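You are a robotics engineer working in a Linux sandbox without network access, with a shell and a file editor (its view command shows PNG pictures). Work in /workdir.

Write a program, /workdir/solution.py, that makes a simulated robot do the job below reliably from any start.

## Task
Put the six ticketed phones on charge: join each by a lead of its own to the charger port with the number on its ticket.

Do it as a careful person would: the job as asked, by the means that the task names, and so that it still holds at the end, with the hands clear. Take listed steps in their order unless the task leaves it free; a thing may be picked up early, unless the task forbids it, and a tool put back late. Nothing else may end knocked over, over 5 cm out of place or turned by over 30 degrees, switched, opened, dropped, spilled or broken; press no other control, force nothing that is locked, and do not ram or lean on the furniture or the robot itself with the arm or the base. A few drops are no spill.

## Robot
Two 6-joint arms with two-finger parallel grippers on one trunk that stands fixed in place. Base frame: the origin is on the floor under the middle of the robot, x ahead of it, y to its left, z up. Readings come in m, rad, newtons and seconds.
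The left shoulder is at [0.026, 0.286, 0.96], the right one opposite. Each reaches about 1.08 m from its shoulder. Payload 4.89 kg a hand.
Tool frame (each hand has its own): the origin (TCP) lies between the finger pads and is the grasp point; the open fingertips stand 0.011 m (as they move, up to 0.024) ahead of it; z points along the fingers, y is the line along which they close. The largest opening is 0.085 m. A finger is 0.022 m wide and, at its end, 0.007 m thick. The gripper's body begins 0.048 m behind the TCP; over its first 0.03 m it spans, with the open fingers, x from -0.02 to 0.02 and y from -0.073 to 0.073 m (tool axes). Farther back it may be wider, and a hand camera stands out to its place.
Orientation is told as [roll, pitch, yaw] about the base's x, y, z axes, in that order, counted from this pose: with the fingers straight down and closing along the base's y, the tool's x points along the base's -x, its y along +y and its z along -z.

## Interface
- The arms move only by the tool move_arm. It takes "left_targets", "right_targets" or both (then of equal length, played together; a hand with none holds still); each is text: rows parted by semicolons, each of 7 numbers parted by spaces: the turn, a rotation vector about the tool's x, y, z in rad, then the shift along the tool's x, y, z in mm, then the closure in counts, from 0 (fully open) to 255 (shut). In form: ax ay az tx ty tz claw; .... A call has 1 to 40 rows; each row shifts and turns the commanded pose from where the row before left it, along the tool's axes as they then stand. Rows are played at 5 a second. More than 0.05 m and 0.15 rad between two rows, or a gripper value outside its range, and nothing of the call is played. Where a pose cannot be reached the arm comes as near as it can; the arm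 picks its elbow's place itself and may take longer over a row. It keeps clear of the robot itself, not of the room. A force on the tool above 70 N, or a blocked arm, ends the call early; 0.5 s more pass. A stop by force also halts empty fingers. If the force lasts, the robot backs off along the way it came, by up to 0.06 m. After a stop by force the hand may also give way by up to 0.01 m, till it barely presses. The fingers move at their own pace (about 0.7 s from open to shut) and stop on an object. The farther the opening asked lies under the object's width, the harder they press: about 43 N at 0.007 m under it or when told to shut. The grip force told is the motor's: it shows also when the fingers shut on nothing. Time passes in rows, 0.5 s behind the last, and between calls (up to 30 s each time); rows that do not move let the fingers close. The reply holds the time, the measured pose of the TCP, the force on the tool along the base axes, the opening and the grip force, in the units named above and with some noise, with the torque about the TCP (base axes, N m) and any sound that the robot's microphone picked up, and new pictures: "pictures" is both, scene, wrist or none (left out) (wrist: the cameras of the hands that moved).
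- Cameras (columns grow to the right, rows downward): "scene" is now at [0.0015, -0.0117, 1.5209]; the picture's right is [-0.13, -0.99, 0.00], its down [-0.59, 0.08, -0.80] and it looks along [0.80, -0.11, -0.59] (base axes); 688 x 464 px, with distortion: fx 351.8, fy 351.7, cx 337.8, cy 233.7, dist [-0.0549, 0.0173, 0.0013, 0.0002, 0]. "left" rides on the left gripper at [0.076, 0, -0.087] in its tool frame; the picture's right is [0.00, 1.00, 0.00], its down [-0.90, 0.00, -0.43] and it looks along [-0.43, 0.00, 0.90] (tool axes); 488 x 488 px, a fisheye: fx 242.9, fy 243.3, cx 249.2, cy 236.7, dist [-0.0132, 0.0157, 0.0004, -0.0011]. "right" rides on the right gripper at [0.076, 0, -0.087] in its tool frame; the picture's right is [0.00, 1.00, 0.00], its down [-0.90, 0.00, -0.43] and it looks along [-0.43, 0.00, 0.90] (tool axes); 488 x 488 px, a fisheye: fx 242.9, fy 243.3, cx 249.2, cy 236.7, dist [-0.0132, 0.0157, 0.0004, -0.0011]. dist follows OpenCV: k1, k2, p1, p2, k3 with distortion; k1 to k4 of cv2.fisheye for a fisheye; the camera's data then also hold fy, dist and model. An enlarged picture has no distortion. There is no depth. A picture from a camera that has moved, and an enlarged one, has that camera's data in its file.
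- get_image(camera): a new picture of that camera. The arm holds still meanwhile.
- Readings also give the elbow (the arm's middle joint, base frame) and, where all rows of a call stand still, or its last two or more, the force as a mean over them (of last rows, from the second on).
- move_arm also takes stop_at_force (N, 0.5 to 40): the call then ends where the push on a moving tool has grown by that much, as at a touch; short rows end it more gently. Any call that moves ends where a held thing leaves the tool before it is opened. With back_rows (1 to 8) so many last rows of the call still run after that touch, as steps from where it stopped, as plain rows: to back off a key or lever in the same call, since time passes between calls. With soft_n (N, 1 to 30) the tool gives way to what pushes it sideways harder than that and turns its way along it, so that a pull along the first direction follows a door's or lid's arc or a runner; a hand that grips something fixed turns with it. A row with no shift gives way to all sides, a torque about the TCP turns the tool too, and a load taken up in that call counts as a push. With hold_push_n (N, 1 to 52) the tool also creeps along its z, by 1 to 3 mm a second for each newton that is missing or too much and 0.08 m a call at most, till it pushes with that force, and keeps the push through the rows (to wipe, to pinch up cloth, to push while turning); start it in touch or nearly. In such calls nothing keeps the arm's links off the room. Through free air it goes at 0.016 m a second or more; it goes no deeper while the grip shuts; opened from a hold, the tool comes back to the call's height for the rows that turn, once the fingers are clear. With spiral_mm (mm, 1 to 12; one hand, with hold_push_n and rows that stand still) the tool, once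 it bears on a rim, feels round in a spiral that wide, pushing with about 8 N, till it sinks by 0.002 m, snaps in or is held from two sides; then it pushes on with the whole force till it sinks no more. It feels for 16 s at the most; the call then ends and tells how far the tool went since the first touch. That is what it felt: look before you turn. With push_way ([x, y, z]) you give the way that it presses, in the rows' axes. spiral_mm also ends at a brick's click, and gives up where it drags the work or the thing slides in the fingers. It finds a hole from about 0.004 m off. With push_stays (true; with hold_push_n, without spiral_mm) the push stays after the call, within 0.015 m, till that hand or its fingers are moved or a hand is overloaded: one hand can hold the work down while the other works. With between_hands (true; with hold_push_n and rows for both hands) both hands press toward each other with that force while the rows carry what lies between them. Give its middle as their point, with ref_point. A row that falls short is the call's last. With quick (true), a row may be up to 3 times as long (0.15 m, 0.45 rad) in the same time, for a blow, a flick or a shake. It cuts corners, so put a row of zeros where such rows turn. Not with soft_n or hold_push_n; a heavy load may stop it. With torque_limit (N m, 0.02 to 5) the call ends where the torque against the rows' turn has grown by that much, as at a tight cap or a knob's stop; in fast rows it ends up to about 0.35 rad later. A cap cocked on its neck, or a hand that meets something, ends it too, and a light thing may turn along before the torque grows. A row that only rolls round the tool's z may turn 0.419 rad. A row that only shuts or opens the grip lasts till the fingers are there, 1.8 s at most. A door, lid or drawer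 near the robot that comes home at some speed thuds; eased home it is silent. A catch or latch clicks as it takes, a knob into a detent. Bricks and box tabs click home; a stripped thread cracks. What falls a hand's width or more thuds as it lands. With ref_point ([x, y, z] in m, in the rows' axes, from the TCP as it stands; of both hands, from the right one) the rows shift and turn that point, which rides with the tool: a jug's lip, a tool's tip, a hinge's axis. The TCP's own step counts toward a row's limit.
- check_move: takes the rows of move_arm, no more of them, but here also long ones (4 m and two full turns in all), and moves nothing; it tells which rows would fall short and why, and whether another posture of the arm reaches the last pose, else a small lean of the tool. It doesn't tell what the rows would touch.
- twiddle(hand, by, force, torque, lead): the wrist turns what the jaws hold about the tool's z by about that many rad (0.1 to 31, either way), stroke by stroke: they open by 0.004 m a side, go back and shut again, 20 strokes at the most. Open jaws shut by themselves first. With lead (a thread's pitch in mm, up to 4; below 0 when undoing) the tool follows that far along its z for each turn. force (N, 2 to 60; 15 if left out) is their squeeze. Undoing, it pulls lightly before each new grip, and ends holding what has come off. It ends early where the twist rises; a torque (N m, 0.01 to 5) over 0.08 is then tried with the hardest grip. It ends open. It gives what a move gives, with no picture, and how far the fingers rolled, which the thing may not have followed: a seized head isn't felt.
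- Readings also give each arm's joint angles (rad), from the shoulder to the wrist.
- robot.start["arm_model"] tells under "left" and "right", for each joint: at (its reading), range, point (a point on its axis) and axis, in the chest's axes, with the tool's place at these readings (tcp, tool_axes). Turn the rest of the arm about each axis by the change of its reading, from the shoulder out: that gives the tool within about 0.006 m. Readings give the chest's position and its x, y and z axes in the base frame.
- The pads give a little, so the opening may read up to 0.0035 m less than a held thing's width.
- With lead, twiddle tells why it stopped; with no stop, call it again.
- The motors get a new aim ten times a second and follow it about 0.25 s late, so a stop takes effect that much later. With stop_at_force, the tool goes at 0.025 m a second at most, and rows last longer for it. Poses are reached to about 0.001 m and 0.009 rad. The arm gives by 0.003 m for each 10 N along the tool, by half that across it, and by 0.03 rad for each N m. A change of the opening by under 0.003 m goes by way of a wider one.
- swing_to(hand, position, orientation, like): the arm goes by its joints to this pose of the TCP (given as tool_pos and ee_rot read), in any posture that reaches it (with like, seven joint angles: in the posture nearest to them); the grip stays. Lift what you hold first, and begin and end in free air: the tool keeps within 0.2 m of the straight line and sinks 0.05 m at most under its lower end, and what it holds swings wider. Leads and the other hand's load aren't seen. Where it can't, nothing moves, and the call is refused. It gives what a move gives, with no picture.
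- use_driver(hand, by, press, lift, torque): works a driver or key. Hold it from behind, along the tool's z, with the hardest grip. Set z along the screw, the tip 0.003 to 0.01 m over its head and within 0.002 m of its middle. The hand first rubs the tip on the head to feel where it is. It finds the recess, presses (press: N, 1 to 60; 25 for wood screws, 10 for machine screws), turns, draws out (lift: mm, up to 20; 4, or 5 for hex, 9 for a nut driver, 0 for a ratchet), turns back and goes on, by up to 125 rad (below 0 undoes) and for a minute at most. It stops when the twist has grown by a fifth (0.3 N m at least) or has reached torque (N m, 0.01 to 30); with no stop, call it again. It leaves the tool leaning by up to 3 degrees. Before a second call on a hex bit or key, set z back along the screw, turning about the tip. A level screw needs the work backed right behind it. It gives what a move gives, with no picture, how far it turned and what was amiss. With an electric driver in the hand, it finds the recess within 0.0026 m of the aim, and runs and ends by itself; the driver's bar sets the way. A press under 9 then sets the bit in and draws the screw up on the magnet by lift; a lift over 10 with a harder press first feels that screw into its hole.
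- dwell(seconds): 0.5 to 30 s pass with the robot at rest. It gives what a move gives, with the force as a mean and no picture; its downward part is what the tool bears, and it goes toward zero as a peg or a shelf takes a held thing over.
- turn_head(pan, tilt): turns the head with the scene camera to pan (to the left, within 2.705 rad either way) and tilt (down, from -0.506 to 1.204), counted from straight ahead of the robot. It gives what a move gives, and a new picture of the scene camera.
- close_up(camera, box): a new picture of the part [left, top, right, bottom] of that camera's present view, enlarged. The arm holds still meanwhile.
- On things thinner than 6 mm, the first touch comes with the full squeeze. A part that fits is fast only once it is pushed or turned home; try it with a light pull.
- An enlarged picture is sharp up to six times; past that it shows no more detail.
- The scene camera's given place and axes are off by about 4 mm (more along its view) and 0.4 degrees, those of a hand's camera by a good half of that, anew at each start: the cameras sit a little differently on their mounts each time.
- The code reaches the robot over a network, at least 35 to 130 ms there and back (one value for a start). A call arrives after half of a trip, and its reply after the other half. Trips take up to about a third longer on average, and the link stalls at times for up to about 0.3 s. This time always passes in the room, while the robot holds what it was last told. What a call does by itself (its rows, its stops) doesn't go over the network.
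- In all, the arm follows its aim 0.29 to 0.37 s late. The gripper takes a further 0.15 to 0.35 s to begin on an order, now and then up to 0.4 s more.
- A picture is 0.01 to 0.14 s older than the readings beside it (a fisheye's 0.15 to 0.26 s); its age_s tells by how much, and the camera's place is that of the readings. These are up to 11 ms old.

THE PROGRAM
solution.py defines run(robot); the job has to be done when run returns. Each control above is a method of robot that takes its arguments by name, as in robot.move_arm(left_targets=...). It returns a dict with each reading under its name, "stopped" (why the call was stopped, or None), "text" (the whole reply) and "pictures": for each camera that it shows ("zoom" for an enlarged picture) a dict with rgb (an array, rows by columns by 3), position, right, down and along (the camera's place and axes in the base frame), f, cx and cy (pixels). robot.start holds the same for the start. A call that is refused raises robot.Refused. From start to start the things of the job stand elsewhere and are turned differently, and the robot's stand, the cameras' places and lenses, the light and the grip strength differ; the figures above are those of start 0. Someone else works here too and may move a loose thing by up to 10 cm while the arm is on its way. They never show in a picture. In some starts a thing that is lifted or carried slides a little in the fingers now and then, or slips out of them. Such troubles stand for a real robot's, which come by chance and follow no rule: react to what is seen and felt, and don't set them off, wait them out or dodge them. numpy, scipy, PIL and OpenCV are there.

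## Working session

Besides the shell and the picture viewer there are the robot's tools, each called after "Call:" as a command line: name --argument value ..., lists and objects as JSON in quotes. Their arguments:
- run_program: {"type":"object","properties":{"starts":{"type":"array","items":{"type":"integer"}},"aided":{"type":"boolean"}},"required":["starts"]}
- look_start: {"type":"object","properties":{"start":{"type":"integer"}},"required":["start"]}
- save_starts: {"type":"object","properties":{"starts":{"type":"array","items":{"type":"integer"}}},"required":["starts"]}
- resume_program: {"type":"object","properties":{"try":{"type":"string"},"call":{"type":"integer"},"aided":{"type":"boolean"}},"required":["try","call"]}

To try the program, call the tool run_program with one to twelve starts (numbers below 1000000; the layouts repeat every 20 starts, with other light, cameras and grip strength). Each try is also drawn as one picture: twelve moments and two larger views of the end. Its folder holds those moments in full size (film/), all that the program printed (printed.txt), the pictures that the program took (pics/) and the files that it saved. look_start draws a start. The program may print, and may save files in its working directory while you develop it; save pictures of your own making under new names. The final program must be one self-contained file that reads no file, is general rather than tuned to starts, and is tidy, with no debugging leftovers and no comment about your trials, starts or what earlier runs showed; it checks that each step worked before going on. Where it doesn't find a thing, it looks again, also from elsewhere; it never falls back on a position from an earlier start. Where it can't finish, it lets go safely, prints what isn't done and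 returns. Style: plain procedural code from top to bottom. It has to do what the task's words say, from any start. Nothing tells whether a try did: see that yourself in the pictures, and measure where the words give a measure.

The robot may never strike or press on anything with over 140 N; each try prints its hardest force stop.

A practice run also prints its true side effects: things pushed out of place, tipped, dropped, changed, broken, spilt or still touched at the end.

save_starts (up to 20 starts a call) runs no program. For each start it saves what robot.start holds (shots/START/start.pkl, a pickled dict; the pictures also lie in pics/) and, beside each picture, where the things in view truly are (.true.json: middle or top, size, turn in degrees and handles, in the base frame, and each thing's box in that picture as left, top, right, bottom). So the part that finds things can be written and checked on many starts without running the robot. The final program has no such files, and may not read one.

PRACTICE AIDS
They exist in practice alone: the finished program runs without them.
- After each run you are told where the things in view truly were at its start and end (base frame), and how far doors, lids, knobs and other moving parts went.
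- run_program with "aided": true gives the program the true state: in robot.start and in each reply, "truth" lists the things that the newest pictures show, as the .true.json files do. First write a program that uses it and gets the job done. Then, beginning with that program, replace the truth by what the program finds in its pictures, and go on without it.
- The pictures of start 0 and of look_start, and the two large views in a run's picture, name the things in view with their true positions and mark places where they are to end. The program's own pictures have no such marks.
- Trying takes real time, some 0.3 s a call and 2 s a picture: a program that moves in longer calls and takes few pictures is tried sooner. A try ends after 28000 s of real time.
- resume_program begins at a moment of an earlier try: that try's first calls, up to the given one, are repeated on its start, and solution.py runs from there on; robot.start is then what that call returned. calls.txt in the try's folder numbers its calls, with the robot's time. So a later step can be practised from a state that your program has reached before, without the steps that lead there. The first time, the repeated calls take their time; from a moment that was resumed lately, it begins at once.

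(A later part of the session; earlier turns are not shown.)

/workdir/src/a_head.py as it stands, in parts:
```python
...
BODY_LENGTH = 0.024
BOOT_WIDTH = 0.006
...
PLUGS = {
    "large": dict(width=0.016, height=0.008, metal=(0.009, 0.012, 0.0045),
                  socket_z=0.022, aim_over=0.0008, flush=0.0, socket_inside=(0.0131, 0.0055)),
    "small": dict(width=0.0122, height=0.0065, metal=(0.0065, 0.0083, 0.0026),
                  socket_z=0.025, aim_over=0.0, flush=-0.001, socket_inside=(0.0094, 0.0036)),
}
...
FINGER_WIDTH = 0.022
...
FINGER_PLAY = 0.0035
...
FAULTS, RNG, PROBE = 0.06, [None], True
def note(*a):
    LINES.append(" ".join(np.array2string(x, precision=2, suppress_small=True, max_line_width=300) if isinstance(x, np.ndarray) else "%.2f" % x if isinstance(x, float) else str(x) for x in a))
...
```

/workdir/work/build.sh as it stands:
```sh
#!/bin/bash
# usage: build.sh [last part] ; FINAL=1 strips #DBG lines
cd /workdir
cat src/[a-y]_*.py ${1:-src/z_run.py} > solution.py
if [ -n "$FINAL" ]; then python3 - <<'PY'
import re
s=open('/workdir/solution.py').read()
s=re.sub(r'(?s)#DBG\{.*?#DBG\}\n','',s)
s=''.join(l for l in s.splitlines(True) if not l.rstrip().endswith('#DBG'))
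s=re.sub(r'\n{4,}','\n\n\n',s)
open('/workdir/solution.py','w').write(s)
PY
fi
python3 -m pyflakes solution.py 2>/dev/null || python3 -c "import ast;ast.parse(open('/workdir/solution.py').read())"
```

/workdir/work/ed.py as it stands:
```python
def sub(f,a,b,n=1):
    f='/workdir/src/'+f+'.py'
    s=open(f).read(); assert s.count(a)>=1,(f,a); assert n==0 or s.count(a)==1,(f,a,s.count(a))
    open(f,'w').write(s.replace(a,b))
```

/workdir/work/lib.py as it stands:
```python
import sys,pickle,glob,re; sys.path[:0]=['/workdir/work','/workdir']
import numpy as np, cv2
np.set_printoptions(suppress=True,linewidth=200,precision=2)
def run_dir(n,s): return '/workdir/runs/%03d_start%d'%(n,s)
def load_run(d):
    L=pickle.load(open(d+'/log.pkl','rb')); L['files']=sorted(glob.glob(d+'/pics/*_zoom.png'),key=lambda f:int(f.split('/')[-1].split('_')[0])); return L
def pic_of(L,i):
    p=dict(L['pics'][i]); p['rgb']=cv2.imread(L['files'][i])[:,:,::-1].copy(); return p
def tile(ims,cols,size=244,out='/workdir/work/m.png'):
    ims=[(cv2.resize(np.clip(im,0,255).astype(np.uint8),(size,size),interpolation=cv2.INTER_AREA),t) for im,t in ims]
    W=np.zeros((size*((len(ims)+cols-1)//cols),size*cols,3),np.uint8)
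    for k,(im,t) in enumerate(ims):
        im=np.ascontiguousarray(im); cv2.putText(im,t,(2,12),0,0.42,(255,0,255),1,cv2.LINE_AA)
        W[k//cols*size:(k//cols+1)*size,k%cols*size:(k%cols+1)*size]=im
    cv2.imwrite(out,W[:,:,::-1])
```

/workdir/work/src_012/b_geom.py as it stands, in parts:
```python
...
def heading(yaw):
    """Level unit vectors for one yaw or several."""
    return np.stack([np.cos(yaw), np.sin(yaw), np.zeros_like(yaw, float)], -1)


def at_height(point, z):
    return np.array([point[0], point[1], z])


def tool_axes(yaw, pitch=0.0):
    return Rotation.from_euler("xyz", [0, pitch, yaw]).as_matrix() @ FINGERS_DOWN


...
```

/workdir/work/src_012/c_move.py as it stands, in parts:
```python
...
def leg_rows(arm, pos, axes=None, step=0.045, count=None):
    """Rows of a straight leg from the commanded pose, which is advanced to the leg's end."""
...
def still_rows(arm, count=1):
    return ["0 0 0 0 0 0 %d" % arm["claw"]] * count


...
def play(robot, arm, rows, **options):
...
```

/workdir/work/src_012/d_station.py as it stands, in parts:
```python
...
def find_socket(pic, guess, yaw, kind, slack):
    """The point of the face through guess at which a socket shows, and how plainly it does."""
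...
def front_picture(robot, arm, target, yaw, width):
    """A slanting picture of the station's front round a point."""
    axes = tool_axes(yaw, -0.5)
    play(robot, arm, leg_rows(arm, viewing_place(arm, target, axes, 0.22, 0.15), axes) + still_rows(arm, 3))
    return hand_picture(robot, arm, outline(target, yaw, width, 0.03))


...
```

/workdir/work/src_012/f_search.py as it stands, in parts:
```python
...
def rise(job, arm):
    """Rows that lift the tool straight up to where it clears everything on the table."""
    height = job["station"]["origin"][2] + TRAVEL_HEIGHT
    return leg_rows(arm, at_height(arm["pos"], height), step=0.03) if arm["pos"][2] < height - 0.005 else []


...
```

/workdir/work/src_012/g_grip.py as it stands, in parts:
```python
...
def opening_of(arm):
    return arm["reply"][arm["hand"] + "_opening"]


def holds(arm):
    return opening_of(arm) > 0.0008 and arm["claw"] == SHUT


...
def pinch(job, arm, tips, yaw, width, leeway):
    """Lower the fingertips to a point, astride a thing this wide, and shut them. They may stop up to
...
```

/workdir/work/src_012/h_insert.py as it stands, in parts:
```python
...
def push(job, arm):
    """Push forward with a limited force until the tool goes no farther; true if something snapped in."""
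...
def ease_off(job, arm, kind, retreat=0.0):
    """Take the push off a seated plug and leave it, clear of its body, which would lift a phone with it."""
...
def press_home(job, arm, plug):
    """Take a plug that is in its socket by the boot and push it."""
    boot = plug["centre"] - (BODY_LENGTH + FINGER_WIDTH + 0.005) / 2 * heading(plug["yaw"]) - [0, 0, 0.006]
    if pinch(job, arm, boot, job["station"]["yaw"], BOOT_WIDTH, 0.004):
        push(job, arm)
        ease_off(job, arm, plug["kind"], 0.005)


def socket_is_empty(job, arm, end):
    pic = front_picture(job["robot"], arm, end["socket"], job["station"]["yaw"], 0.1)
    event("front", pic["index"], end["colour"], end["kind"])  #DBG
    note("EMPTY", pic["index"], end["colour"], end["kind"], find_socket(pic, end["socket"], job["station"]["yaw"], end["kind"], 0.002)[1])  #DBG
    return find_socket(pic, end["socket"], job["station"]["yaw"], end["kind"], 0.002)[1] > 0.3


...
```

```bash
cd /workdir/work && cat > /tmp/e1.py <<'EOF'
from ed import sub
sub('a_head','FAULTS, RNG, PROBE = 0.06, [None], True','FAULTS, RNG, PROBE = 0, [None], False')
sub('a_head','''    "large": dict(width=0.016, height=0.008, metal=(0.009, 0.012, 0.0045),
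                  socket_z=0.022, aim_over=0.0008, flush=0.0, socket_inside=(0.0131, 0.0055)),
    "small": dict(width=0.0122, height=0.0065, metal=(0.0065, 0.0083, 0.0026),
                  socket_z=0.025, aim_over=0.0, flush=-0.001, socket_inside=(0.0094, 0.0036)),
''','''    "large": dict(width=0.016, height=0.008, metal_length=0.009, socket_z=0.022, aim_over=0.0008,
                  flush=0.0, socket_inside=(0.0131, 0.0055), empty_contrast=1.05),
    "small": dict(width=0.0122, height=0.0065, metal_length=0.0065, socket_z=0.025, aim_over=0.0,
                  flush=-0.001, socket_inside=(0.0094, 0.0036), empty_contrast=0.45),
''')
sub('e_plugs','PLUGS[kind]["metal"][0]','PLUGS[kind]["metal_length"]')
sub('h_insert','shape["metal"][0]','shape["metal_length"]')
sub('h_insert','''def press_home(job, arm, plug):
    """Take a plug that is in its socket by the boot and push it."""
    boot = plug["centre"] - (BODY_LENGTH + FINGER_WIDTH + 0.005) / 2 * heading(plug["yaw"]) - [0, 0, 0.006]
    if pinch(job, arm, boot, job["station"]["yaw"], BOOT_WIDTH, 0.004):
        push(job, arm)
        ease_off(job, arm, plug["kind"], 0.005)
''','''def press_home(job, arm, end, plug):
    """Take a plug that is in its socket by the boot, set it square and push it. Gives what pinch gives."""
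    yaw = job["station"]["yaw"]
    boot = plug["centre"] - (BODY_LENGTH + FINGER_WIDTH + 0.005) / 2 * heading(plug["yaw"]) - [0, 0, 0.006]
    held = pinch(job, arm, boot, plug["yaw"], BOOT_WIDTH, 0.004)
    if held:
        left = heading(yaw + np.pi / 2)
        square = arm["pos"] + left * (left @ (end["socket"] - arm["pos"]))
        play(job["robot"], arm, leg_rows(arm, square, tool_axes(yaw), step=0.002), stop_at_force=8)
        push(job, arm)
        ease_off(job, arm, end["kind"], 0.005)
    return held
''')
sub('h_insert','''end["kind"], 0.002)[1] > 0.3
''','''end["kind"], 0.002)[1] > PLUGS[end["kind"]]["empty_contrast"]
''')
sub('h_insert','''    pic = front_picture(job["robot"], arm, end["socket"], job["station"]["yaw"], 0.1)
''','''    """Whether a look from the front shows the open socket."""
    yaw, kind = job["station"]["yaw"], end["kind"]
    pic = front_picture(job["robot"], arm, end["socket"], yaw, 0.1)
''')
sub('h_insert','''    return find_socket(pic, end["socket"], job["station"]["yaw"], end["kind"], 0.002)[1] > PLUGS[end["kind"]]["empty_contrast"]
''','''    return find_socket(pic, end["socket"], yaw, kind, 0.002)[1] > PLUGS[kind]["empty_contrast"]
''')
sub('h_insert','''    It counts as loose again if nothing like it is there, or if the empty socket shows."""''','''    It counts as loose again if nothing like it is there, or if a doubt is borne out by the open socket
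    showing or by the fingers finding no boot."""''')
sub('h_insert','''        if plug["score"] < 0.3 or doubtful and socket_is_empty(job, arm, end):
            end["seated"] = False
            end["seen"]["centre"] = at_height(end["socket"] - 0.03 * heading(yaw), job["station"]["origin"][2])
            return
        if presses == 2 or end["out"] < 0.001 * (1 + presses):
            return
        press_home(job, arm, plug)
''','''        if plug["score"] < 0.3 or doubtful and socket_is_empty(job, arm, end):
            break
        if presses == 2 or end["out"] < 0.001 * (1 + presses) and (presses or not doubtful):
            return
        if press_home(job, arm, end, plug) is False and doubtful:
            break
    end["seated"] = False
    end["seen"]["centre"] = at_height(end["socket"] - 0.03 * heading(yaw), job["station"]["origin"][2])
''')
sub('g_grip','''    leeway too high. True if they then hold something; if not, the hand is left free and up."""''','''    leeway too high. True if they then hold something, False if they shut on nothing, None if they were
    kept from the point; in the last two cases the hand is left free and up."""''')
sub('g_grip','''    note("pinch", 1000 * short)  #DBG
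    if np.linalg''','''    note("pinch", 1000 * short)  #DBG
    held = None
    if np.linalg''')
sub('g_grip','''        if holds(arm):
            return True
    let_go(job, arm, width + 2 * FINGER_PLAY)
    return False
''','''        held = bool(holds(arm))
    if not held:
        let_go(job, arm, width + 2 * FINGER_PLAY)
    return held
''')
sub('g_grip','''def let_go(job, arm, opening):''','''def jammed(arm, opening):
    """Whether something keeps the fingers farther apart than they were told to be."""
    return opening_of(arm) > opening + 0.0015 or arm["reply"][arm["hand"] + "_grip_force"] > 2


def let_go(job, arm, opening):''')
sub('g_grip','''        if opening_of(arm) < wanted + 0.0011:
            play(job["robot"], arm, rise(job, arm) or still_rows(arm))
            if opening_of(arm) < wanted + 0.0011:''','''        if not jammed(arm, wanted):
            play(job["robot"], arm, rise(job, arm) or still_rows(arm))
            if not jammed(arm, wanted):''')
EOF
python3 /tmp/e1.py 2>&1 || PYTHONPATH=. python3 /tmp/e1.py; cd /workdir; grep -n 'metal"' src/*.py; python3 - <<'EOF'
# grip force distribution directly after opening commands in run 012
import glob,re
import numpy as np
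vals=[]
for f in glob.glob('/workdir/runs/012_*/log.txt'):
    prev=None
    for l in open(f):
        m=re.search(r'\] ([\d.\-]+) c([\d.\-]+) g([\d.\-]+)',l)
        if l.startswith('  mv') and m:
            o,c,g=map(float,m.groups())
            if c>0.5: vals.append((g,o-c,c,prev,f[-18:-8],l.split()[2]))
            prev=c
vals.sort(key=lambda v:-v[0])
print(len(vals)); 
for v in vals[:15]: print(v)
EOF
```

```text
Traceback (most recent call last):
  File "/tmp/e1.py", line 1, in <module>
    from ed import sub
ModuleNotFoundError: No module named 'ed'
3495
(1.0, 1.0, 23.0, 23.0, '12_start72', '739.60')
(0.9, -0.09999999999999964, 13.0, 13.0, '12_start65', '1005.40')
(0.7, 0.1999999999999993, 19.7, 19.7, '12_start73', '391.30')
(0.7, 0.3000000000000007, 13.0, 13.0, '12_start72', '1370.90')
(0.6, -0.3999999999999986, 19.7, 0.0, '12_start79', '1621.20')
(0.6, 0.5999999999999979, 19.3, 19.3, '12_start72', '639.40')
(0.5, 0.10000000000000142, 23.0, 0.0, '12_start42', '910.90')
(0.5, 0.20000000000000107, 9.7, 0.0, '12_start72', '1127.00')
(0.5, 0.3000000000000007, 23.0, 23.0, '12_start72', '1226.80')
(0.5, -0.1999999999999993, 10.7, 10.7, '12_start72', '1553.30')
(0.5, 0.3000000000000007, 13.0, 13.0, '12_start47', '1050.90')
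(0.5, 0.3000000000000007, 13.0, 13.0, '12_start47', '1053.00')
(0.4, -0.1999999999999993, 19.7, 0.0, '12_start79', '1451.60')
(0.4, 0.3999999999999986, 19.3, 0.0, '12_start79', '1565.70')
(0.4, 0.1999999999999993, 19.7, 0.0, '12_start73', '390.20')
```

```bash
cd /workdir && work/build.sh && cp -r src work/src_013 && sed -n '/^def check_seat(/,/^def check_seats/p' solution.py
```

```text
def check_seat(job, end):
    """Look at a plug in its socket, and press it home if it stands out more than at the first look.
    It counts as loose again if nothing like it is there, or if a doubt is borne out by the open socket
    showing or by the fingers finding no boot."""
    arm, yaw = change_hand(job, end["hand"]), job["station"]["yaw"]
    end["pops"] = pops_heard(job)
    for presses in range(3):
        plug, out = seat_of(job, table_picture(job, arm, end["socket"] - 0.024 * heading(yaw), yaw, "seat"), end)
        if end["first_look"] is None:
            end["first_look"] = np.clip(out, -0.002, 0.001)
        end["out"] = out - end["first_look"]
        note("SEAT", COUNT[0] - 1, end["colour"], end["kind"], plug["score"], 1000 * out, 1000 * end["out"], float(np.degrees(wrap(plug["yaw"] - yaw))))  #DBG
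        end["seen"] = dict(end["seen"], centre=plug["centre"], yaw=plug["yaw"])
        if PROBE: socket_is_empty(job, arm, end)  #DBG
        doubtful = plug["score"] < 0.6 or end["out"] > 0.004
        if plug["score"] < 0.3 or doubtful and socket_is_empty(job, arm, end):
            break
        if presses == 2 or end["out"] < 0.001 * (1 + presses) and (presses or not doubtful):
            return
        if press_home(job, arm, end, plug) is False and doubtful:
            break
    end["seated"] = False
    end["seen"]["centre"] = at_height(end["socket"] - 0.03 * heading(yaw), job["station"]["origin"][2])


def check_seats(job):
```

Call:
run_program --starts '[112,113,114,115,116,117,118,119,100,101,102,103]'

```text
start 112: the program ran to its end; ended at 819 s after 471 calls; force stops 0; side effects: none; picture: runs/013_start112/film.png
truly, at the start (base frame, m): white charging lead middle [0.516, 0.345, 0.742]; large white plug middle [0.612, 0.3, 0.744], turned -99.0 degrees; small white plug middle [0.619, 0.359, 0.743], turned -99.0 degrees; red charging lead middle [0.49, 0.178, 0.742]; large red plug middle [0.588, 0.139, 0.744], turned -95.0 degrees; small red plug middle [0.592, 0.198, 0.743], turned -95.0 degrees; black charging lead middle [0.509, 0.054, 0.742]; large black plug middle [0.61, 0.025, 0.744], turned -89.0 degrees; small black plug middle [0.609, 0.085, 0.743], turned -90.0 degrees; blue charging lead middle [0.519, -0.072, 0.745]; large blue plug middle [0.607, -0.015, 0.744], turned -75.0 degrees; small blue plug middle [0.622, -0.073, 0.743], turned -75.0 degrees; grey charging lead middle [0.448, -0.085, 0.742]; large grey plug middle [0.543, -0.041, 0.744], turned -82.0 degrees; small grey plug middle [0.551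, -0.1, 0.743], turned -82.0 degrees; green charging lead middle [0.52, -0.228, 0.742]
truly, at the end (base frame, m): white charging lead middle [0.574, 0.181, 0.756]; large white plug middle [0.653, 0.054, 0.762], turned -90.0 degrees; small white plug middle [0.653, 0.307, 0.764], turned -90.0 degrees; red charging lead middle [0.562, 0.129, 0.753]; large red plug middle [0.653, 0.028, 0.762], turned -90.0 degrees; small red plug middle [0.653, 0.228, 0.764], turned -90.0 degrees; black charging lead middle [0.554, 0.117, 0.75]; large black plug middle [0.653, 0.08, 0.762], turned -90.0 degrees; small black plug middle [0.653, 0.148, 0.764], turned -90.0 degrees; blue charging lead middle [0.557, -0.102, 0.751]; large blue plug middle [0.653, -0.05, 0.762], turned -90.0 degrees; small blue plug middle [0.652, -0.12, 0.765], turned -87.0 degrees; grey charging lead middle [0.563, -0.1, 0.753]; large grey plug middle [0.653, 0.002, 0.762], turned -90.0 degrees; small grey plug middle [0.653, -0.198, 0.765], turned -91.0 degrees; green charging lead middle [0.574, -0.152, 0.756]

start 113: the program ran to its end; ended at 799 s after 454 calls; force stops 0; side effects: none; picture: runs/013_start113/film.png
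truly, at the start (base frame, m): white charging lead middle [0.605, 0.264, 0.742]; large white plug middle [0.704, 0.265, 0.744], turned -70.0 degrees; small white plug middle [0.697, 0.326, 0.743], turned -65.0 degrees; red charging lead middle [0.605, 0.171, 0.742]; large red plug middle [0.71, 0.14, 0.744], turned -94.0 degrees; small red plug middle [0.701, 0.196, 0.743], turned -90.0 degrees; black charging lead middle [0.654, 0.024, 0.743]; large black plug middle [0.759, 0.039, 0.744], turned -65.0 degrees; small black plug middle [0.733, 0.092, 0.743], turned -62.0 degrees; blue charging lead middle [0.632, -0.04, 0.743]; large blue plug middle [0.728, -0.011, 0.745], turned -93.0 degrees; small blue plug middle [0.737, -0.069, 0.743], turned -90.0 degrees; grey charging lead middle [0.567, -0.099, 0.741]; large grey plug middle [0.66, -0.048, 0.744], turned -79.0 degrees; small grey plug middle [0.671, -0.107, 0.743], turned -78.0 degrees; green charging lead middle [0.672, -0.269, 0.742]
truly, at the end (base frame, m): white charging lead middle [0.725, 0.181, 0.755]; large white plug middle [0.803, 0.054, 0.762], turned -90.0 degrees; small white plug middle [0.803, 0.308, 0.764], turned -90.0 degrees; red charging lead middle [0.713, 0.128, 0.751]; large red plug middle [0.803, 0.028, 0.762], turned -90.0 degrees; small red plug middle [0.803, 0.228, 0.764], turned -90.0 degrees; black charging lead middle [0.723, 0.069, 0.751]; large black plug middle [0.803, 0.08, 0.762], turned -90.0 degrees; small black plug middle [0.803, 0.148, 0.764], turned -90.0 degrees; blue charging lead middle [0.714, -0.052, 0.751]; large blue plug middle [0.803, -0.05, 0.762], turned -90.0 degrees; small blue plug middle [0.803, -0.118, 0.764], turned -90.0 degrees; grey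 charging lead middle [0.713, -0.099, 0.751]; large grey plug middle [0.802, 0.002, 0.762], turned -90.0 degrees; small grey plug middle [0.803, -0.198, 0.764], turned -90.0 degrees; green charging lead middle [0.724, -0.152, 0.755]

start 114: the program ran to its end; ended at 696 s after 415 calls; force stops 0; side effects: none; picture: runs/013_start114/film.png
truly, at the start (base frame, m): white charging lead middle [0.564, 0.236, 0.742]; large white plug middle [0.665, 0.266, 0.744], turned -57.0 degrees; small white plug middle [0.631, 0.316, 0.743], turned -57.0 degrees; red charging lead middle [0.547, 0.143, 0.743]; large red plug middle [0.653, 0.138, 0.744], turned -79.0 degrees; small red plug middle [0.636, 0.196, 0.743], turned -74.0 degrees; black charging lead middle [0.543, 0.071, 0.743]; large black plug middle [0.642, 0.025, 0.744], turned -100.0 degrees; small black plug middle [0.641, 0.085, 0.743], turned -102.0 degrees; blue charging lead middle [0.529, -0.06, 0.742]; large blue plug middle [0.629, -0.029, 0.744], turned -90.0 degrees; small blue plug middle [0.629, -0.089, 0.743], turned -90.0 degrees; grey charging lead middle [0.514, -0.159, 0.742]; large grey plug middle [0.618, -0.138, 0.744], turned -95.0 degrees; small grey plug middle [0.611, -0.198, 0.743], turned -95.0 degrees; green charging lead middle [0.514, -0.313, 0.742]
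truly, at the end (base frame, m): white charging lead middle [0.625, 0.181, 0.756]; large white plug middle [0.703, 0.054, 0.762], turned -90.0 degrees; small white plug middle [0.703, 0.308, 0.764], turned -90.0 degrees; red charging lead middle [0.613, 0.128, 0.752]; large red plug middle [0.703, 0.028, 0.762], turned -90.0 degrees; small red plug middle [0.703, 0.228, 0.764], turned -90.0 degrees; black charging lead middle [0.603, 0.112, 0.751]; large black plug middle [0.703, 0.08, 0.762], turned -90.0 degrees; small black plug middle [0.703, 0.148, 0.764], turned -90.0 degrees; blue charging lead middle [0.604, -0.087, 0.75]; large blue plug middle [0.703, -0.05, 0.762], turned -90.0 degrees; small blue plug middle [0.703, -0.118, 0.764], turned -90.0 degrees; grey charging lead middle [0.613, -0.099, 0.753]; large grey plug middle [0.703, 0.002, 0.762], turned -90.0 degrees; small grey plug middle [0.703, -0.198, 0.764], turned -90.0 degrees; green charging lead middle [0.624, -0.152, 0.756]

start 115: the program ran to its end; ended at 796 s after 481 calls; force stops 0; side effects: none; picture: runs/013_start115/film.png
truly, at the start (base frame, m): white charging lead middle [0.437, 0.287, 0.742]; large white plug middle [0.51, 0.21, 0.744], turned -120.0 degrees; small white plug middle [0.539, 0.263, 0.743], turned -120.0 degrees; red charging lead middle [0.469, 0.178, 0.742]; large red plug middle [0.555, 0.12, 0.744], turned -111.0 degrees; small red plug middle [0.576, 0.177, 0.743], turned -111.0 degrees; black charging lead middle [0.463, -0.007, 0.743]; large black plug middle [0.561, -0.022, 0.745], turned -77.0 degrees; small black plug middle [0.562, 0.038, 0.743], turned -82.0 degrees; blue charging lead middle [0.499, -0.088, 0.744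]; large blue plug middle [0.601, -0.064, 0.744], turned -90.0 degrees; small blue plug middle [0.597, -0.123, 0.743], turned -94.0 degrees; grey charging lead middle [0.492, -0.178, 0.742]; large grey plug middle [0.597, -0.17, 0.744], turned -102.0 degrees; small grey plug middle [0.584, -0.228, 0.743], turned -102.0 degrees; green charging lead middle [0.47, -0.348, 0.742]
truly, at the end (base frame, m): white charging lead middle [0.575, 0.13, 0.755]; large white plug middle [0.653, 0.004, 0.762], turned -90.0 degrees; small white plug middle [0.653, 0.257, 0.764], turned -90.0 degrees; red charging lead middle [0.563, 0.075, 0.752]; large red plug middle [0.653, -0.022, 0.762], turned -90.0 degrees; small red plug middle [0.653, 0.178, 0.764], turned -90.0 degrees; black charging lead middle [0.563, 0.034, 0.75]; large black plug middle [0.653, 0.03, 0.762], turned -90.0 degrees; small black plug middle [0.653, 0.098, 0.764], turned -90.0 degrees; blue charging lead middle [0.575, -0.088, 0.751]; large blue plug middle [0.653, -0.1, 0.762], turned -90.0 degrees; small blue plug middle [0.653, -0.168, 0.764], turned -90.0 degrees; grey charging lead middle [0.563, -0.148, 0.751]; large grey plug middle [0.653, -0.048, 0.762], turned -91.0 degrees; small grey plug middle [0.653, -0.248, 0.764], turned -90.0 degrees; green charging lead middle [0.574, -0.201, 0.754]

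start 116: the program ran to its end; ended at 704 s after 420 calls; force stops 0; side effects: none; picture: runs/013_start116/film.png
truly, at the start (base frame, m): white charging lead middle [0.494, 0.285, 0.742]; large white plug middle [0.556, 0.2, 0.744], turned -127.0 degrees; small white plug middle [0.592, 0.248, 0.743], turned -127.0 degrees; red charging lead middle [0.51, 0.149, 0.742]; large red plug middle [0.591, 0.08, 0.744], turned -114.0 degrees; small red plug middle [0.614, 0.136, 0.743], turned -114.0 degrees; black charging lead middle [0.49, -0.053, 0.742]; large black plug middle [0.594, -0.073, 0.744], turned -84.0 degrees; small black plug middle [0.587, -0.013, 0.743], turned -84.0 degrees; blue charging lead middle [0.521, -0.166, 0.743]; large blue plug middle [0.619, -0.126, 0.744], turned -83.0 degrees; small blue plug middle [0.623, -0.186, 0.743], turned -84.0 degrees; grey charging lead middle [0.454, -0.212, 0.742]; large grey plug middle [0.558, -0.226, 0.745], turned -115.0 degrees; small grey plug middle [0.533, -0.281, 0.743], turned -115.0 degrees; green charging lead middle [0.502, -0.347, 0.742]
truly, at the end (base frame, m): white charging lead middle [0.574, 0.081, 0.756]; large white plug middle [0.653, -0.046, 0.762], turned -90.0 degrees; small white plug middle [0.653, 0.208, 0.764], turned -90.0 degrees; red charging lead middle [0.563, 0.029, 0.753]; large red plug middle [0.653, -0.072, 0.762], turned -90.0 degrees; small red plug middle [0.653, 0.128, 0.764], turned -90.0 degrees; black charging lead middle [0.554, 0.017, 0.75]; large black plug middle [0.653, -0.02, 0.762], turned -90.0 degrees; small black plug middle [0.653, 0.048, 0.764], turned -90.0 degrees; blue charging lead middle [0.554, -0.182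, 0.751]; large blue plug middle [0.653, -0.15, 0.762], turned -90.0 degrees; small blue plug middle [0.653, -0.218, 0.764], turned -90.0 degrees; grey charging lead middle [0.563, -0.198, 0.752]; large grey plug middle [0.653, -0.098, 0.762], turned -90.0 degrees; small grey plug middle [0.653, -0.297, 0.764], turned -90.0 degrees; green charging lead middle [0.574, -0.251, 0.755]

start 117: the program ran to its end; ended at 744 s after 446 calls; force stops 0; side effects: none; picture: runs/013_start117/film.png
truly, at the start (base frame, m): white charging lead middle [0.549, 0.302, 0.742]; large white plug middle [0.651, 0.272, 0.744], turned -90.0 degrees; small white plug middle [0.649, 0.332, 0.743], turned -90.0 degrees; red charging lead middle [0.563, 0.172, 0.743]; large red plug middle [0.66, 0.095, 0.744], turned -115.0 degrees; small red plug middle [0.656, 0.194, 0.743], turned -111.0 degrees; black charging lead middle [0.612, 0.122, 0.742]; large black plug middle [0.701, 0.066, 0.744], turned -107.0 degrees; small black plug middle [0.716, 0.124, 0.743], turned -107.0 degrees; blue charging lead middle [0.584, -0.004, 0.742]; large blue plug middle [0.689, -0.002, 0.744], turned -105.0 degrees; small blue plug middle [0.672, -0.06, 0.743], turned -105.0 degrees; grey charging lead middle [0.57, -0.106, 0.742]; large grey plug middle [0.675, -0.102, 0.744], turned -104.0 degrees; small grey plug middle [0.659, -0.16, 0.743], turned -104.0 degrees; green charging lead middle [0.592, -0.335, 0.742]
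truly, at the end (base frame, m): white charging lead middle [0.674, 0.181, 0.756]; large white plug middle [0.753, 0.054, 0.762], turned -90.0 degrees; small white plug middle [0.753, 0.307, 0.764], turned -90.0 degrees; red charging lead middle [0.663, 0.129, 0.753]; large red plug middle [0.753, 0.028, 0.762], turned -90.0 degrees; small red plug middle [0.753, 0.228, 0.764], turned -90.0 degrees; black charging lead middle [0.654, 0.117, 0.75]; large black plug middle [0.753, 0.08, 0.762], turned -90.0 degrees; small black plug middle [0.753, 0.148, 0.764], turned -90.0 degrees; blue charging lead middle [0.654, -0.084, 0.75]; large blue plug middle [0.753, -0.05, 0.762], turned -90.0 degrees; small blue plug middle [0.753, -0.118, 0.764], turned -90.0 degrees; grey charging lead middle [0.663, -0.099, 0.753]; large grey plug middle [0.753, 0.002, 0.762], turned -90.0 degrees; small grey plug middle [0.753, -0.198, 0.764], turned -90.0 degrees; green charging lead middle [0.674, -0.152, 0.756]

start 118: the program ran to its end; ended at 745 s after 441 calls; force stops 0; side effects: none; picture: runs/013_start118/film.png
truly, at the start (base frame, m): white charging lead middle [0.524, 0.374, 0.742]; large white plug middle [0.597, 0.299, 0.744], turned -119.0 degrees; small white plug middle [0.625, 0.352, 0.743], turned -119.0 degrees; red charging lead middle [0.488, 0.193, 0.742]; large red plug middle [0.592, 0.176, 0.744], turned -82.0 degrees; small red plug middle [0.583, 0.235, 0.743], turned -82.0 degrees; black charging lead middle [0.477, 0.091, 0.742]; large black plug middle [0.582, 0.077, 0.744], turned -81.0 degrees; small black plug middle [0.571, 0.136, 0.743], turned -81.0 degrees; blue charging lead middle [0.49, -0.058, 0.743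]; large blue plug middle [0.577, -0.012, 0.744], turned -70.0 degrees; small blue plug middle [0.597, -0.069, 0.743], turned -70.0 degrees; grey charging lead middle [0.402, -0.04, 0.74]; large grey plug middle [0.506, -0.056, 0.744], turned -115.0 degrees; small grey plug middle [0.48, -0.11, 0.743], turned -115.0 degrees; green charging lead middle [0.425, -0.19, 0.742]
truly, at the end (base frame, m): white charging lead middle [0.574, 0.181, 0.756]; large white plug middle [0.653, 0.054, 0.762], turned -90.0 degrees; small white plug middle [0.653, 0.308, 0.764], turned -90.0 degrees; red charging lead middle [0.563, 0.129, 0.753]; large red plug middle [0.653, 0.028, 0.762], turned -90.0 degrees; small red plug middle [0.653, 0.228, 0.764], turned -90.0 degrees; black charging lead middle [0.554, 0.117, 0.75]; large black plug middle [0.653, 0.08, 0.762], turned -90.0 degrees; small black plug middle [0.653, 0.148, 0.764], turned -90.0 degrees; blue charging lead middle [0.557, -0.066, 0.751]; large blue plug middle [0.653, -0.05, 0.762], turned -90.0 degrees; small blue plug middle [0.653, -0.118, 0.764], turned -90.0 degrees; grey charging lead middle [0.563, -0.099, 0.752]; large grey plug middle [0.653, 0.002, 0.762], turned -90.0 degrees; small grey plug middle [0.653, -0.197, 0.764], turned -90.0 degrees; green charging lead middle [0.574, -0.151, 0.756]

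start 119: the program ran to its end; ended at 859 s after 473 calls; force stops 0; side effects: none; picture: runs/013_start119/film.png
truly, at the start (base frame, m): white charging lead middle [0.508, 0.212, 0.742]; large white plug middle [0.598, 0.157, 0.744], turned -104.0 degrees; small white plug middle [0.612, 0.216, 0.743], turned -105.0 degrees; red charging lead middle [0.564, 0.151, 0.743]; large red plug middle [0.64, 0.077, 0.744], turned -114.0 degrees; small red plug middle [0.663, 0.133, 0.743], turned -114.0 degrees; black charging lead middle [0.541, 0.011, 0.743]; large black plug middle [0.617, -0.046, 0.745], turned -102.0 degrees; small black plug middle [0.653, 0.003, 0.743], turned -108.0 degrees; blue charging lead middle [0.548, -0.078, 0.743]; large blue plug middle [0.649, -0.1, 0.744], turned -118.0 degrees; small blue plug middle [0.623, -0.153, 0.743], turned -120.0 degrees; grey charging lead middle [0.472, -0.196, 0.741]; large grey plug middle [0.564, -0.145, 0.744], turned -78.0 degrees; small grey plug middle [0.576, -0.204, 0.743], turned -78.0 degrees; green charging lead middle [0.551, -0.275, 0.742]
truly, at the end (base frame, m): white charging lead middle [0.625, 0.081, 0.753]; large white plug middle [0.703, -0.046, 0.763], turned -90.0 degrees; small white plug middle [0.703, 0.208, 0.764], turned -90.0 degrees; red charging lead middle [0.613, 0.032, 0.752]; large red plug middle [0.703, -0.072, 0.762], turned -90.0 degrees; small red plug middle [0.703, 0.128, 0.764], turned -90.0 degrees; black charging lead middle [0.612, -0.015, 0.75]; large black plug middle [0.703, -0.02, 0.762], turned -90.0 degrees; small black plug middle [0.703, 0.048, 0.764], turned -90.0 degrees; blue charging lead middle [0.625, -0.137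, 0.752]; large blue plug middle [0.703, -0.15, 0.762], turned -90.0 degrees; small blue plug middle [0.703, -0.218, 0.764], turned -90.0 degrees; grey charging lead middle [0.613, -0.199, 0.751]; large grey plug middle [0.703, -0.098, 0.762], turned -90.0 degrees; small grey plug middle [0.703, -0.299, 0.764], turned -90.0 degrees; green charging lead middle [0.624, -0.251, 0.754]

start 100: the program ran to its end; ended at 749 s after 432 calls; force stops 0; side effects: none; picture: runs/013_start100/film.png
truly, at the start (base frame, m): white charging lead middle [0.663, 0.221, 0.742]; large white plug middle [0.756, 0.171, 0.744], turned -102.0 degrees; small white plug middle [0.767, 0.23, 0.743], turned -102.0 degrees; red charging lead middle [0.643, 0.107, 0.742]; large red plug middle [0.737, 0.059, 0.744], turned -100.0 degrees; small red plug middle [0.747, 0.118, 0.743], turned -100.0 degrees; black charging lead middle [0.658, -0.017, 0.742]; large black plug middle [0.75, -0.07, 0.744], turned -104.0 degrees; small black plug middle [0.763, -0.011, 0.743], turned -104.0 degrees; blue charging lead middle [0.654, -0.146, 0.742]; large blue plug middle [0.755, -0.117, 0.744], turned -91.0 degrees; small blue plug middle [0.753, -0.177, 0.743], turned -91.0 degrees; grey charging lead middle [0.637, -0.292, 0.743]; large grey plug middle [0.728, -0.235, 0.744], turned -73.0 degrees; small grey plug middle [0.74, -0.295, 0.743], turned -74.0 degrees; green charging lead middle [0.621, -0.373, 0.742]
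truly, at the end (base frame, m): white charging lead middle [0.724, 0.081, 0.756]; large white plug middle [0.803, -0.046, 0.762], turned -90.0 degrees; small white plug middle [0.803, 0.208, 0.764], turned -90.0 degrees; red charging lead middle [0.713, 0.029, 0.753]; large red plug middle [0.803, -0.072, 0.762], turned -90.0 degrees; small red plug middle [0.803, 0.128, 0.764], turned -90.0 degrees; black charging lead middle [0.704, 0.018, 0.75]; large black plug middle [0.803, -0.019, 0.762], turned -90.0 degrees; small black plug middle [0.803, 0.049, 0.764], turned -90.0 degrees; blue charging lead middle [0.704, -0.186, 0.75]; large blue plug middle [0.803, -0.149, 0.762], turned -90.0 degrees; small blue plug middle [0.803, -0.218, 0.764], turned -90.0 degrees; grey charging lead middle [0.713, -0.199, 0.753]; large grey plug middle [0.803, -0.097, 0.762], turned -90.0 degrees; small grey plug middle [0.803, -0.298, 0.764], turned -90.0 degrees; green charging lead middle [0.724, -0.251, 0.756]

start 101: the program ran to its end; ended at 698 s after 421 calls; force stops 0; side effects: none; picture: runs/013_start101/film.png
truly, at the start (base frame, m): white charging lead middle [0.511, 0.23, 0.742]; large white plug middle [0.593, 0.164, 0.744], turned -112.0 degrees; small white plug middle [0.615, 0.22, 0.743], turned -112.0 degrees; red charging lead middle [0.471, 0.009, 0.744]; large red plug middle [0.572, 0.041, 0.744], turned -55.0 degrees; small red plug middle [0.539, 0.089, 0.743], turned -56.0 degrees; black charging lead middle [0.455, -0.006, 0.743]; large black plug middle [0.541, -0.066, 0.744], turned -105.0 degrees; small black plug middle [0.559, -0.008, 0.744], turned -107.0 degrees; blue charging lead middle [0.495, -0.143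, 0.742]; large blue plug middle [0.594, -0.11, 0.744], turned -88.0 degrees; small blue plug middle [0.595, -0.17, 0.743], turned -88.0 degrees; grey charging lead middle [0.514, -0.258, 0.743]; large grey plug middle [0.606, -0.218, 0.744], turned -75.0 degrees; small grey plug middle [0.62, -0.276, 0.743], turned -75.0 degrees; green charging lead middle [0.439, -0.25, 0.742]
truly, at the end (base frame, m): white charging lead middle [0.574, 0.081, 0.756]; large white plug middle [0.653, -0.046, 0.762], turned -90.0 degrees; small white plug middle [0.653, 0.208, 0.764], turned -90.0 degrees; red charging lead middle [0.563, 0.029, 0.752]; large red plug middle [0.653, -0.072, 0.762], turned -90.0 degrees; small red plug middle [0.653, 0.128, 0.764], turned -90.0 degrees; black charging lead middle [0.553, 0.017, 0.75]; large black plug middle [0.653, -0.02, 0.762], turned -90.0 degrees; small black plug middle [0.653, 0.049, 0.764], turned -90.0 degrees; blue charging lead middle [0.554, -0.186, 0.75]; large blue plug middle [0.653, -0.15, 0.762], turned -90.0 degrees; small blue plug middle [0.653, -0.218, 0.764], turned -90.0 degrees; grey charging lead middle [0.563, -0.194, 0.753]; large grey plug middle [0.653, -0.098, 0.762], turned -91.0 degrees; small grey plug middle [0.653, -0.297, 0.764], turned -90.0 degrees; green charging lead middle [0.574, -0.252, 0.754]

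start 102: the program ran to its end; ended at 755 s after 437 calls; force stops 0; side effects: none; picture: runs/013_start102/film.png
truly, at the start (base frame, m): white charging lead middle [0.512, 0.383, 0.742]; large white plug middle [0.587, 0.308, 0.744], turned -118.0 degrees; small white plug middle [0.615, 0.362, 0.743], turned -118.0 degrees; red charging lead middle [0.51, 0.161, 0.743]; large red plug middle [0.615, 0.168, 0.744], turned -70.0 degrees; small red plug middle [0.593, 0.224, 0.743], turned -70.0 degrees; black charging lead middle [0.472, 0.124, 0.742]; large black plug middle [0.56, 0.065, 0.744], turned -107.0 degrees; small black plug middle [0.576, 0.122, 0.744], turned -107.0 degrees; blue charging lead middle [0.521, -0.025, 0.742]; large blue plug middle [0.624, -0.01, 0.744], turned -97.0 degrees; small blue plug middle [0.616, -0.07, 0.743], turned -96.0 degrees; grey charging lead middle [0.449, -0.087, 0.743]; large grey plug middle [0.544, -0.042, 0.744], turned -86.0 degrees; small grey plug middle [0.552, -0.107, 0.743], turned -82.0 degrees; green charging lead middle [0.453, -0.3, 0.742]
truly, at the end (base frame, m): white charging lead middle [0.575, 0.181, 0.754]; large white plug middle [0.653, 0.054, 0.762], turned -90.0 degrees; small white plug middle [0.653, 0.308, 0.764], turned -90.0 degrees; red charging lead middle [0.566, 0.137, 0.752]; large red plug middle [0.653, 0.028, 0.762], turned -90.0 degrees; small red plug middle [0.653, 0.228, 0.764], turned -90.0 degrees; black charging lead middle [0.571, 0.087, 0.752]; large black plug middle [0.653, 0.08, 0.762], turned -90.0 degrees; small black plug middle [0.653, 0.148, 0.764], turned -90.0 degrees; blue charging lead middle [0.554, -0.087, 0.75];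 large blue plug middle [0.653, -0.05, 0.762], turned -90.0 degrees; small blue plug middle [0.653, -0.118, 0.764], turned -90.0 degrees; grey charging lead middle [0.563, -0.099, 0.753]; large grey plug middle [0.653, 0.002, 0.762], turned -90.0 degrees; small grey plug middle [0.653, -0.198, 0.764], turned -90.0 degrees; green charging lead middle [0.574, -0.152, 0.756]

start 103: the program ran to its end; ended at 732 s after 433 calls; force stops 0; side effects: none; picture: runs/013_start103/film.png
truly, at the start (base frame, m): white charging lead middle [0.431, 0.37, 0.742]; large white plug middle [0.525, 0.322, 0.744], turned -101.0 degrees; small white plug middle [0.535, 0.381, 0.743], turned -101.0 degrees; red charging lead middle [0.444, 0.257, 0.742]; large red plug middle [0.531, 0.197, 0.744], turned -108.0 degrees; small red plug middle [0.548, 0.255, 0.743], turned -108.0 degrees; black charging lead middle [0.501, 0.154, 0.742]; large black plug middle [0.59, 0.099, 0.744], turned -107.0 degrees; small black plug middle [0.606, 0.157, 0.743], turned -107.0 degrees; blue charging lead middle [0.518, 0.021, 0.742]; large blue plug middle [0.62, 0.049, 0.744], turned -91.0 degrees; small blue plug middle [0.617, -0.011, 0.743], turned -91.0 degrees; grey charging lead middle [0.462, -0.108, 0.742]; large grey plug middle [0.562, -0.075, 0.744], turned -88.0 degrees; small grey plug middle [0.562, -0.135, 0.743], turned -88.0 degrees; green charging lead middle [0.492, -0.245, 0.742]
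truly, at the end (base frame, m): white charging lead middle [0.574, 0.232, 0.756]; large white plug middle [0.653, 0.104, 0.762], turned -90.0 degrees; small white plug middle [0.653, 0.358, 0.764], turned -90.0 degrees; red charging lead middle [0.563, 0.179, 0.753]; large red plug middle [0.653, 0.078, 0.762], turned -90.0 degrees; small red plug middle [0.653, 0.278, 0.764], turned -90.0 degrees; black charging lead middle [0.554, 0.164, 0.75]; large black plug middle [0.653, 0.13, 0.762], turned -90.0 degrees; small black plug middle [0.653, 0.198, 0.764], turned -90.0 degrees; blue charging lead middle [0.554, -0.036, 0.75]; large blue plug middle [0.653, 0.0, 0.762], turned -90.0 degrees; small blue plug middle [0.653, -0.068, 0.764], turned -90.0 degrees; grey charging lead middle [0.563, -0.049, 0.753]; large grey plug middle [0.653, 0.052, 0.762], turned -90.0 degrees; small grey plug middle [0.653, -0.147, 0.764], turned -90.0 degrees; green charging lead middle [0.574, -0.102, 0.756]
```

```bash
cd /workdir && python3 work/odd.py 13; cat runs/013_*/printed.txt | head; ls runs/013_start112 runs/013_start112/film
```

```text
== 100 t 743 grips 24 pushes 12 snaps 12

== 101 t 693 grips 23 pushes 13 snaps 12

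== 102 t 751 grips 24 pushes 13 snaps 12
299 grey L [-115 -58] 0.63 s-5 l4 t0 c16 cov0 | o16.5
== 103 t 727 grips 24 pushes 12 snaps 12
297 red L [-132 132] -0.35 s-5 l4 t0 c18 cov0
== 112 t 815 grips 26 pushes 12 snaps 12
329 grey L [-96 -85] 0.59 s-5 l4 t0 c18 cov0 | 380 NEWSPOT grey large [ -74. -139.5 0. ] | 380 grey L [ -39 -174] -0.05 s-5 l4 t0 c17 cov0 | 607 NEWSPOT grey large [ -90. -155.5 0. ] | 607 grey L [ -53 -134] -0.19 s-15 l1 t0 c17 cov1
== 113 t 794 grips 26 pushes 12 snaps 12
304 blue L [-82 -15] 0.16 s-5 l4 t0 c15 cov0 | 352 JAM 23.20 25.80
== 114 t 692 grips 23 pushes 12 snaps 12

== 115 t 792 grips 26 pushes 13 snaps 12
291 white L [-154 246] -0.52 s-10 l3 t1 c14 cov0
== 116 t 700 grips 23 pushes 13 snaps 12

== 117 t 740 grips 24 pushes 12 snaps 12
324 red L [-100 78] -0.62 s-5 l4 t0 c16 cov0
== 118 t 741 grips 24 pushes 12 snaps 12

== 119 t 854 grips 28 pushes 12 snaps 12
314 white L [-116 239] -0.19 s-5 l4 t0 c16 cov0 | o0.1 | 503 blue L [-24 -77] -1.09 s-2 l1 t0 c14 cov0 | 517 blue L [-24 -76] -1.09 s-5 l4 t0 c14 cov0 | o0.3 | 536 blue L [-25 -77] -1.09 s-11 l1 t0 c15 cov0
runs/013_start112:
calls.txt
film
film.png
log.pkl
log.txt
pics
printed.txt
solution.py

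runs/013_start112/film:
00_0s.png
01_34s.png
02_64s.png
03_99s.png
04_143s.png
05_183s.png
06_264s.png
07_334s.png
08_466s.png
09_640s.png
10_713s.png
11_819s.png
```

View /workdir/runs/013_start112/film.png

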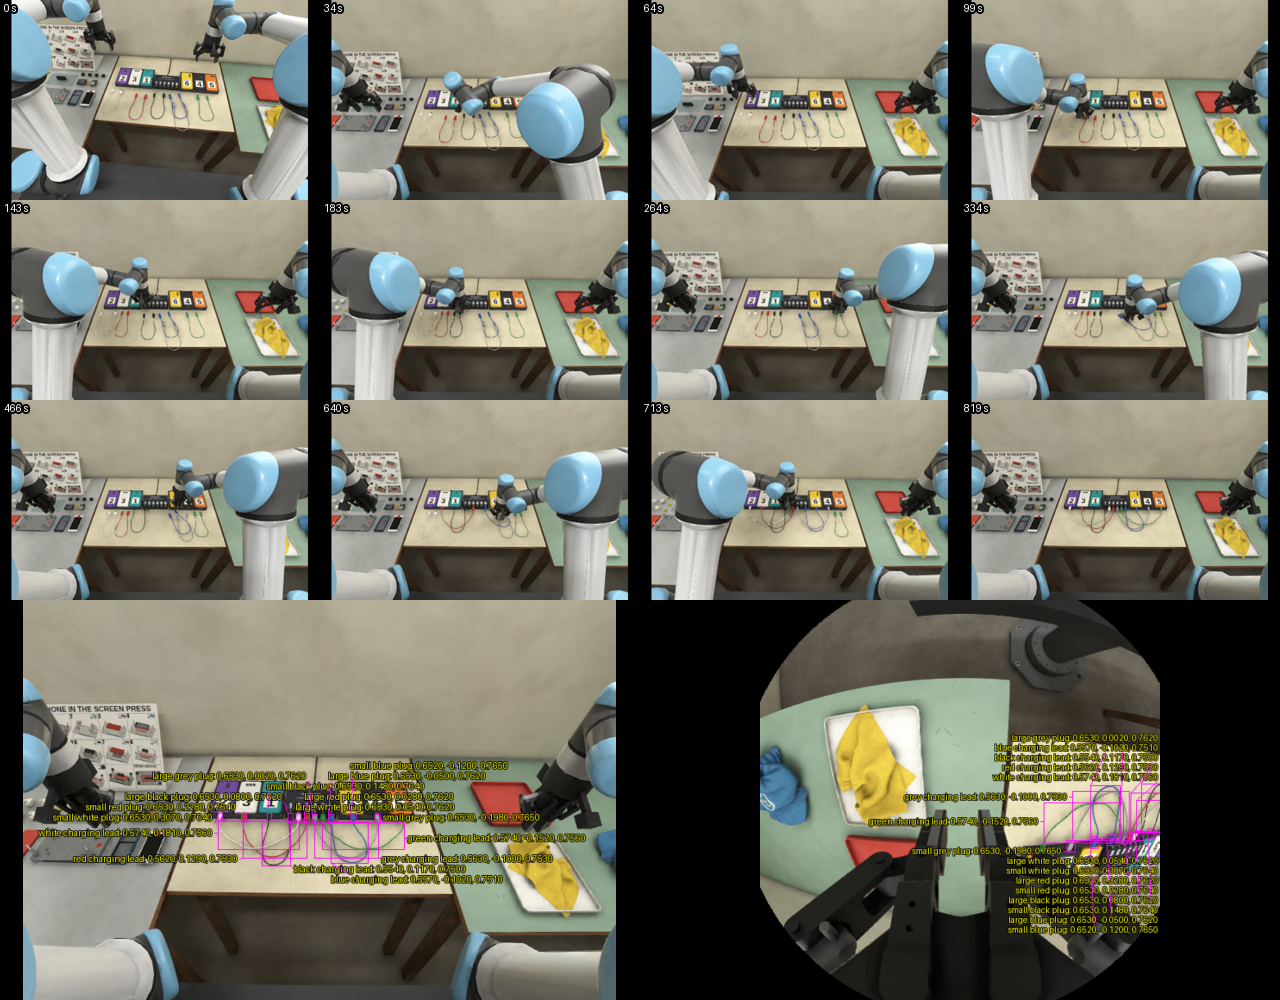

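```bash
cd /workdir && grep SEAT runs/013_start112/log.txt | tail -24; cat work/show.py | head -50
```

```text
SEAT 46 black small 0.80 -2.11 -0.11 0.00
SEAT 49 black large 0.92 -1.67 0.00 0.00
SEAT 52 blue small 0.94 -0.35 0.00 0.00
SEAT 55 blue large 0.96 -0.32 0.00 0.76
SEAT 58 red small 0.93 -0.50 0.00 0.00
SEAT 61 red large 0.99 -0.17 0.00 0.00
SEAT 65 grey small 0.93 -0.17 0.00 0.00
SEAT 72 grey large 0.87 -0.10 0.00 -0.00
SEAT 75 white small 0.92 0.00 0.00 0.00
SEAT 78 white large 0.99 0.68 0.00 -0.76
SEAT 81 green small 0.95 -0.35 0.00 0.00
SEAT 84 green large 0.99 -0.46 0.00 0.76
SEAT 85 green small 0.97 -0.50 -0.15 -0.76
SEAT 86 grey small 0.94 -0.19 -0.02 -2.29
SEAT 87 blue small 0.93 0.50 0.85 1.53
SEAT 88 blue large 0.96 0.00 0.32 0.00
SEAT 89 green large 0.99 -0.50 -0.03 0.76
SEAT 90 grey large 0.76 0.00 0.10 -0.76
SEAT 91 red large 0.99 -0.17 0.00 -0.76
SEAT 92 white large 0.99 0.68 0.00 -0.76
SEAT 93 black large 0.89 -1.23 0.45 -0.76
SEAT 94 black small 0.79 -1.79 0.21 6.88
SEAT 95 red small 0.95 -0.35 0.15 0.76
SEAT 96 white small 0.89 0.03 0.03 0.76
# show.py RUN START kinds(comma)|all [first last [cols size]] ; first/last = picture index, or with a 't' prefix robot time
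from lib import *
d=run_dir(int(sys.argv[1]),int(sys.argv[2])); L=load_run(d); kinds=sys.argv[3].split(',')
T=[float(l.split()[1]) for l in open(d+'/calls.txt') if 'close_up' in l]
args=sys.argv[4:]+['0','999','7','244'][len(sys.argv)-4:]
a,b=[int(np.searchsorted(T,float(x[1:]))) if x[0]=='t' else int(x) for x in args[:2]]; cols,size=int(args[2]),int(args[3])
ims=[];done=set()
for e in L['events']:
    if (e[0] in kinds or kinds==['all']) and isinstance(e[1],int) and a<=e[1]<=b and e[1] not in done:
        done.add(e[1]); ims.append((pic_of(L,e[1])['rgb'],'%d t%d %s %s'%(e[1],T[e[1]],e[0],' '.join(x for x in e[2:4] if isinstance(x,str)))))
tile(ims,cols,size); print(len(ims))
```

```bash
cd /workdir/work && python3 show.py 13 112 all 85 96 4 330
```

```text
12
```

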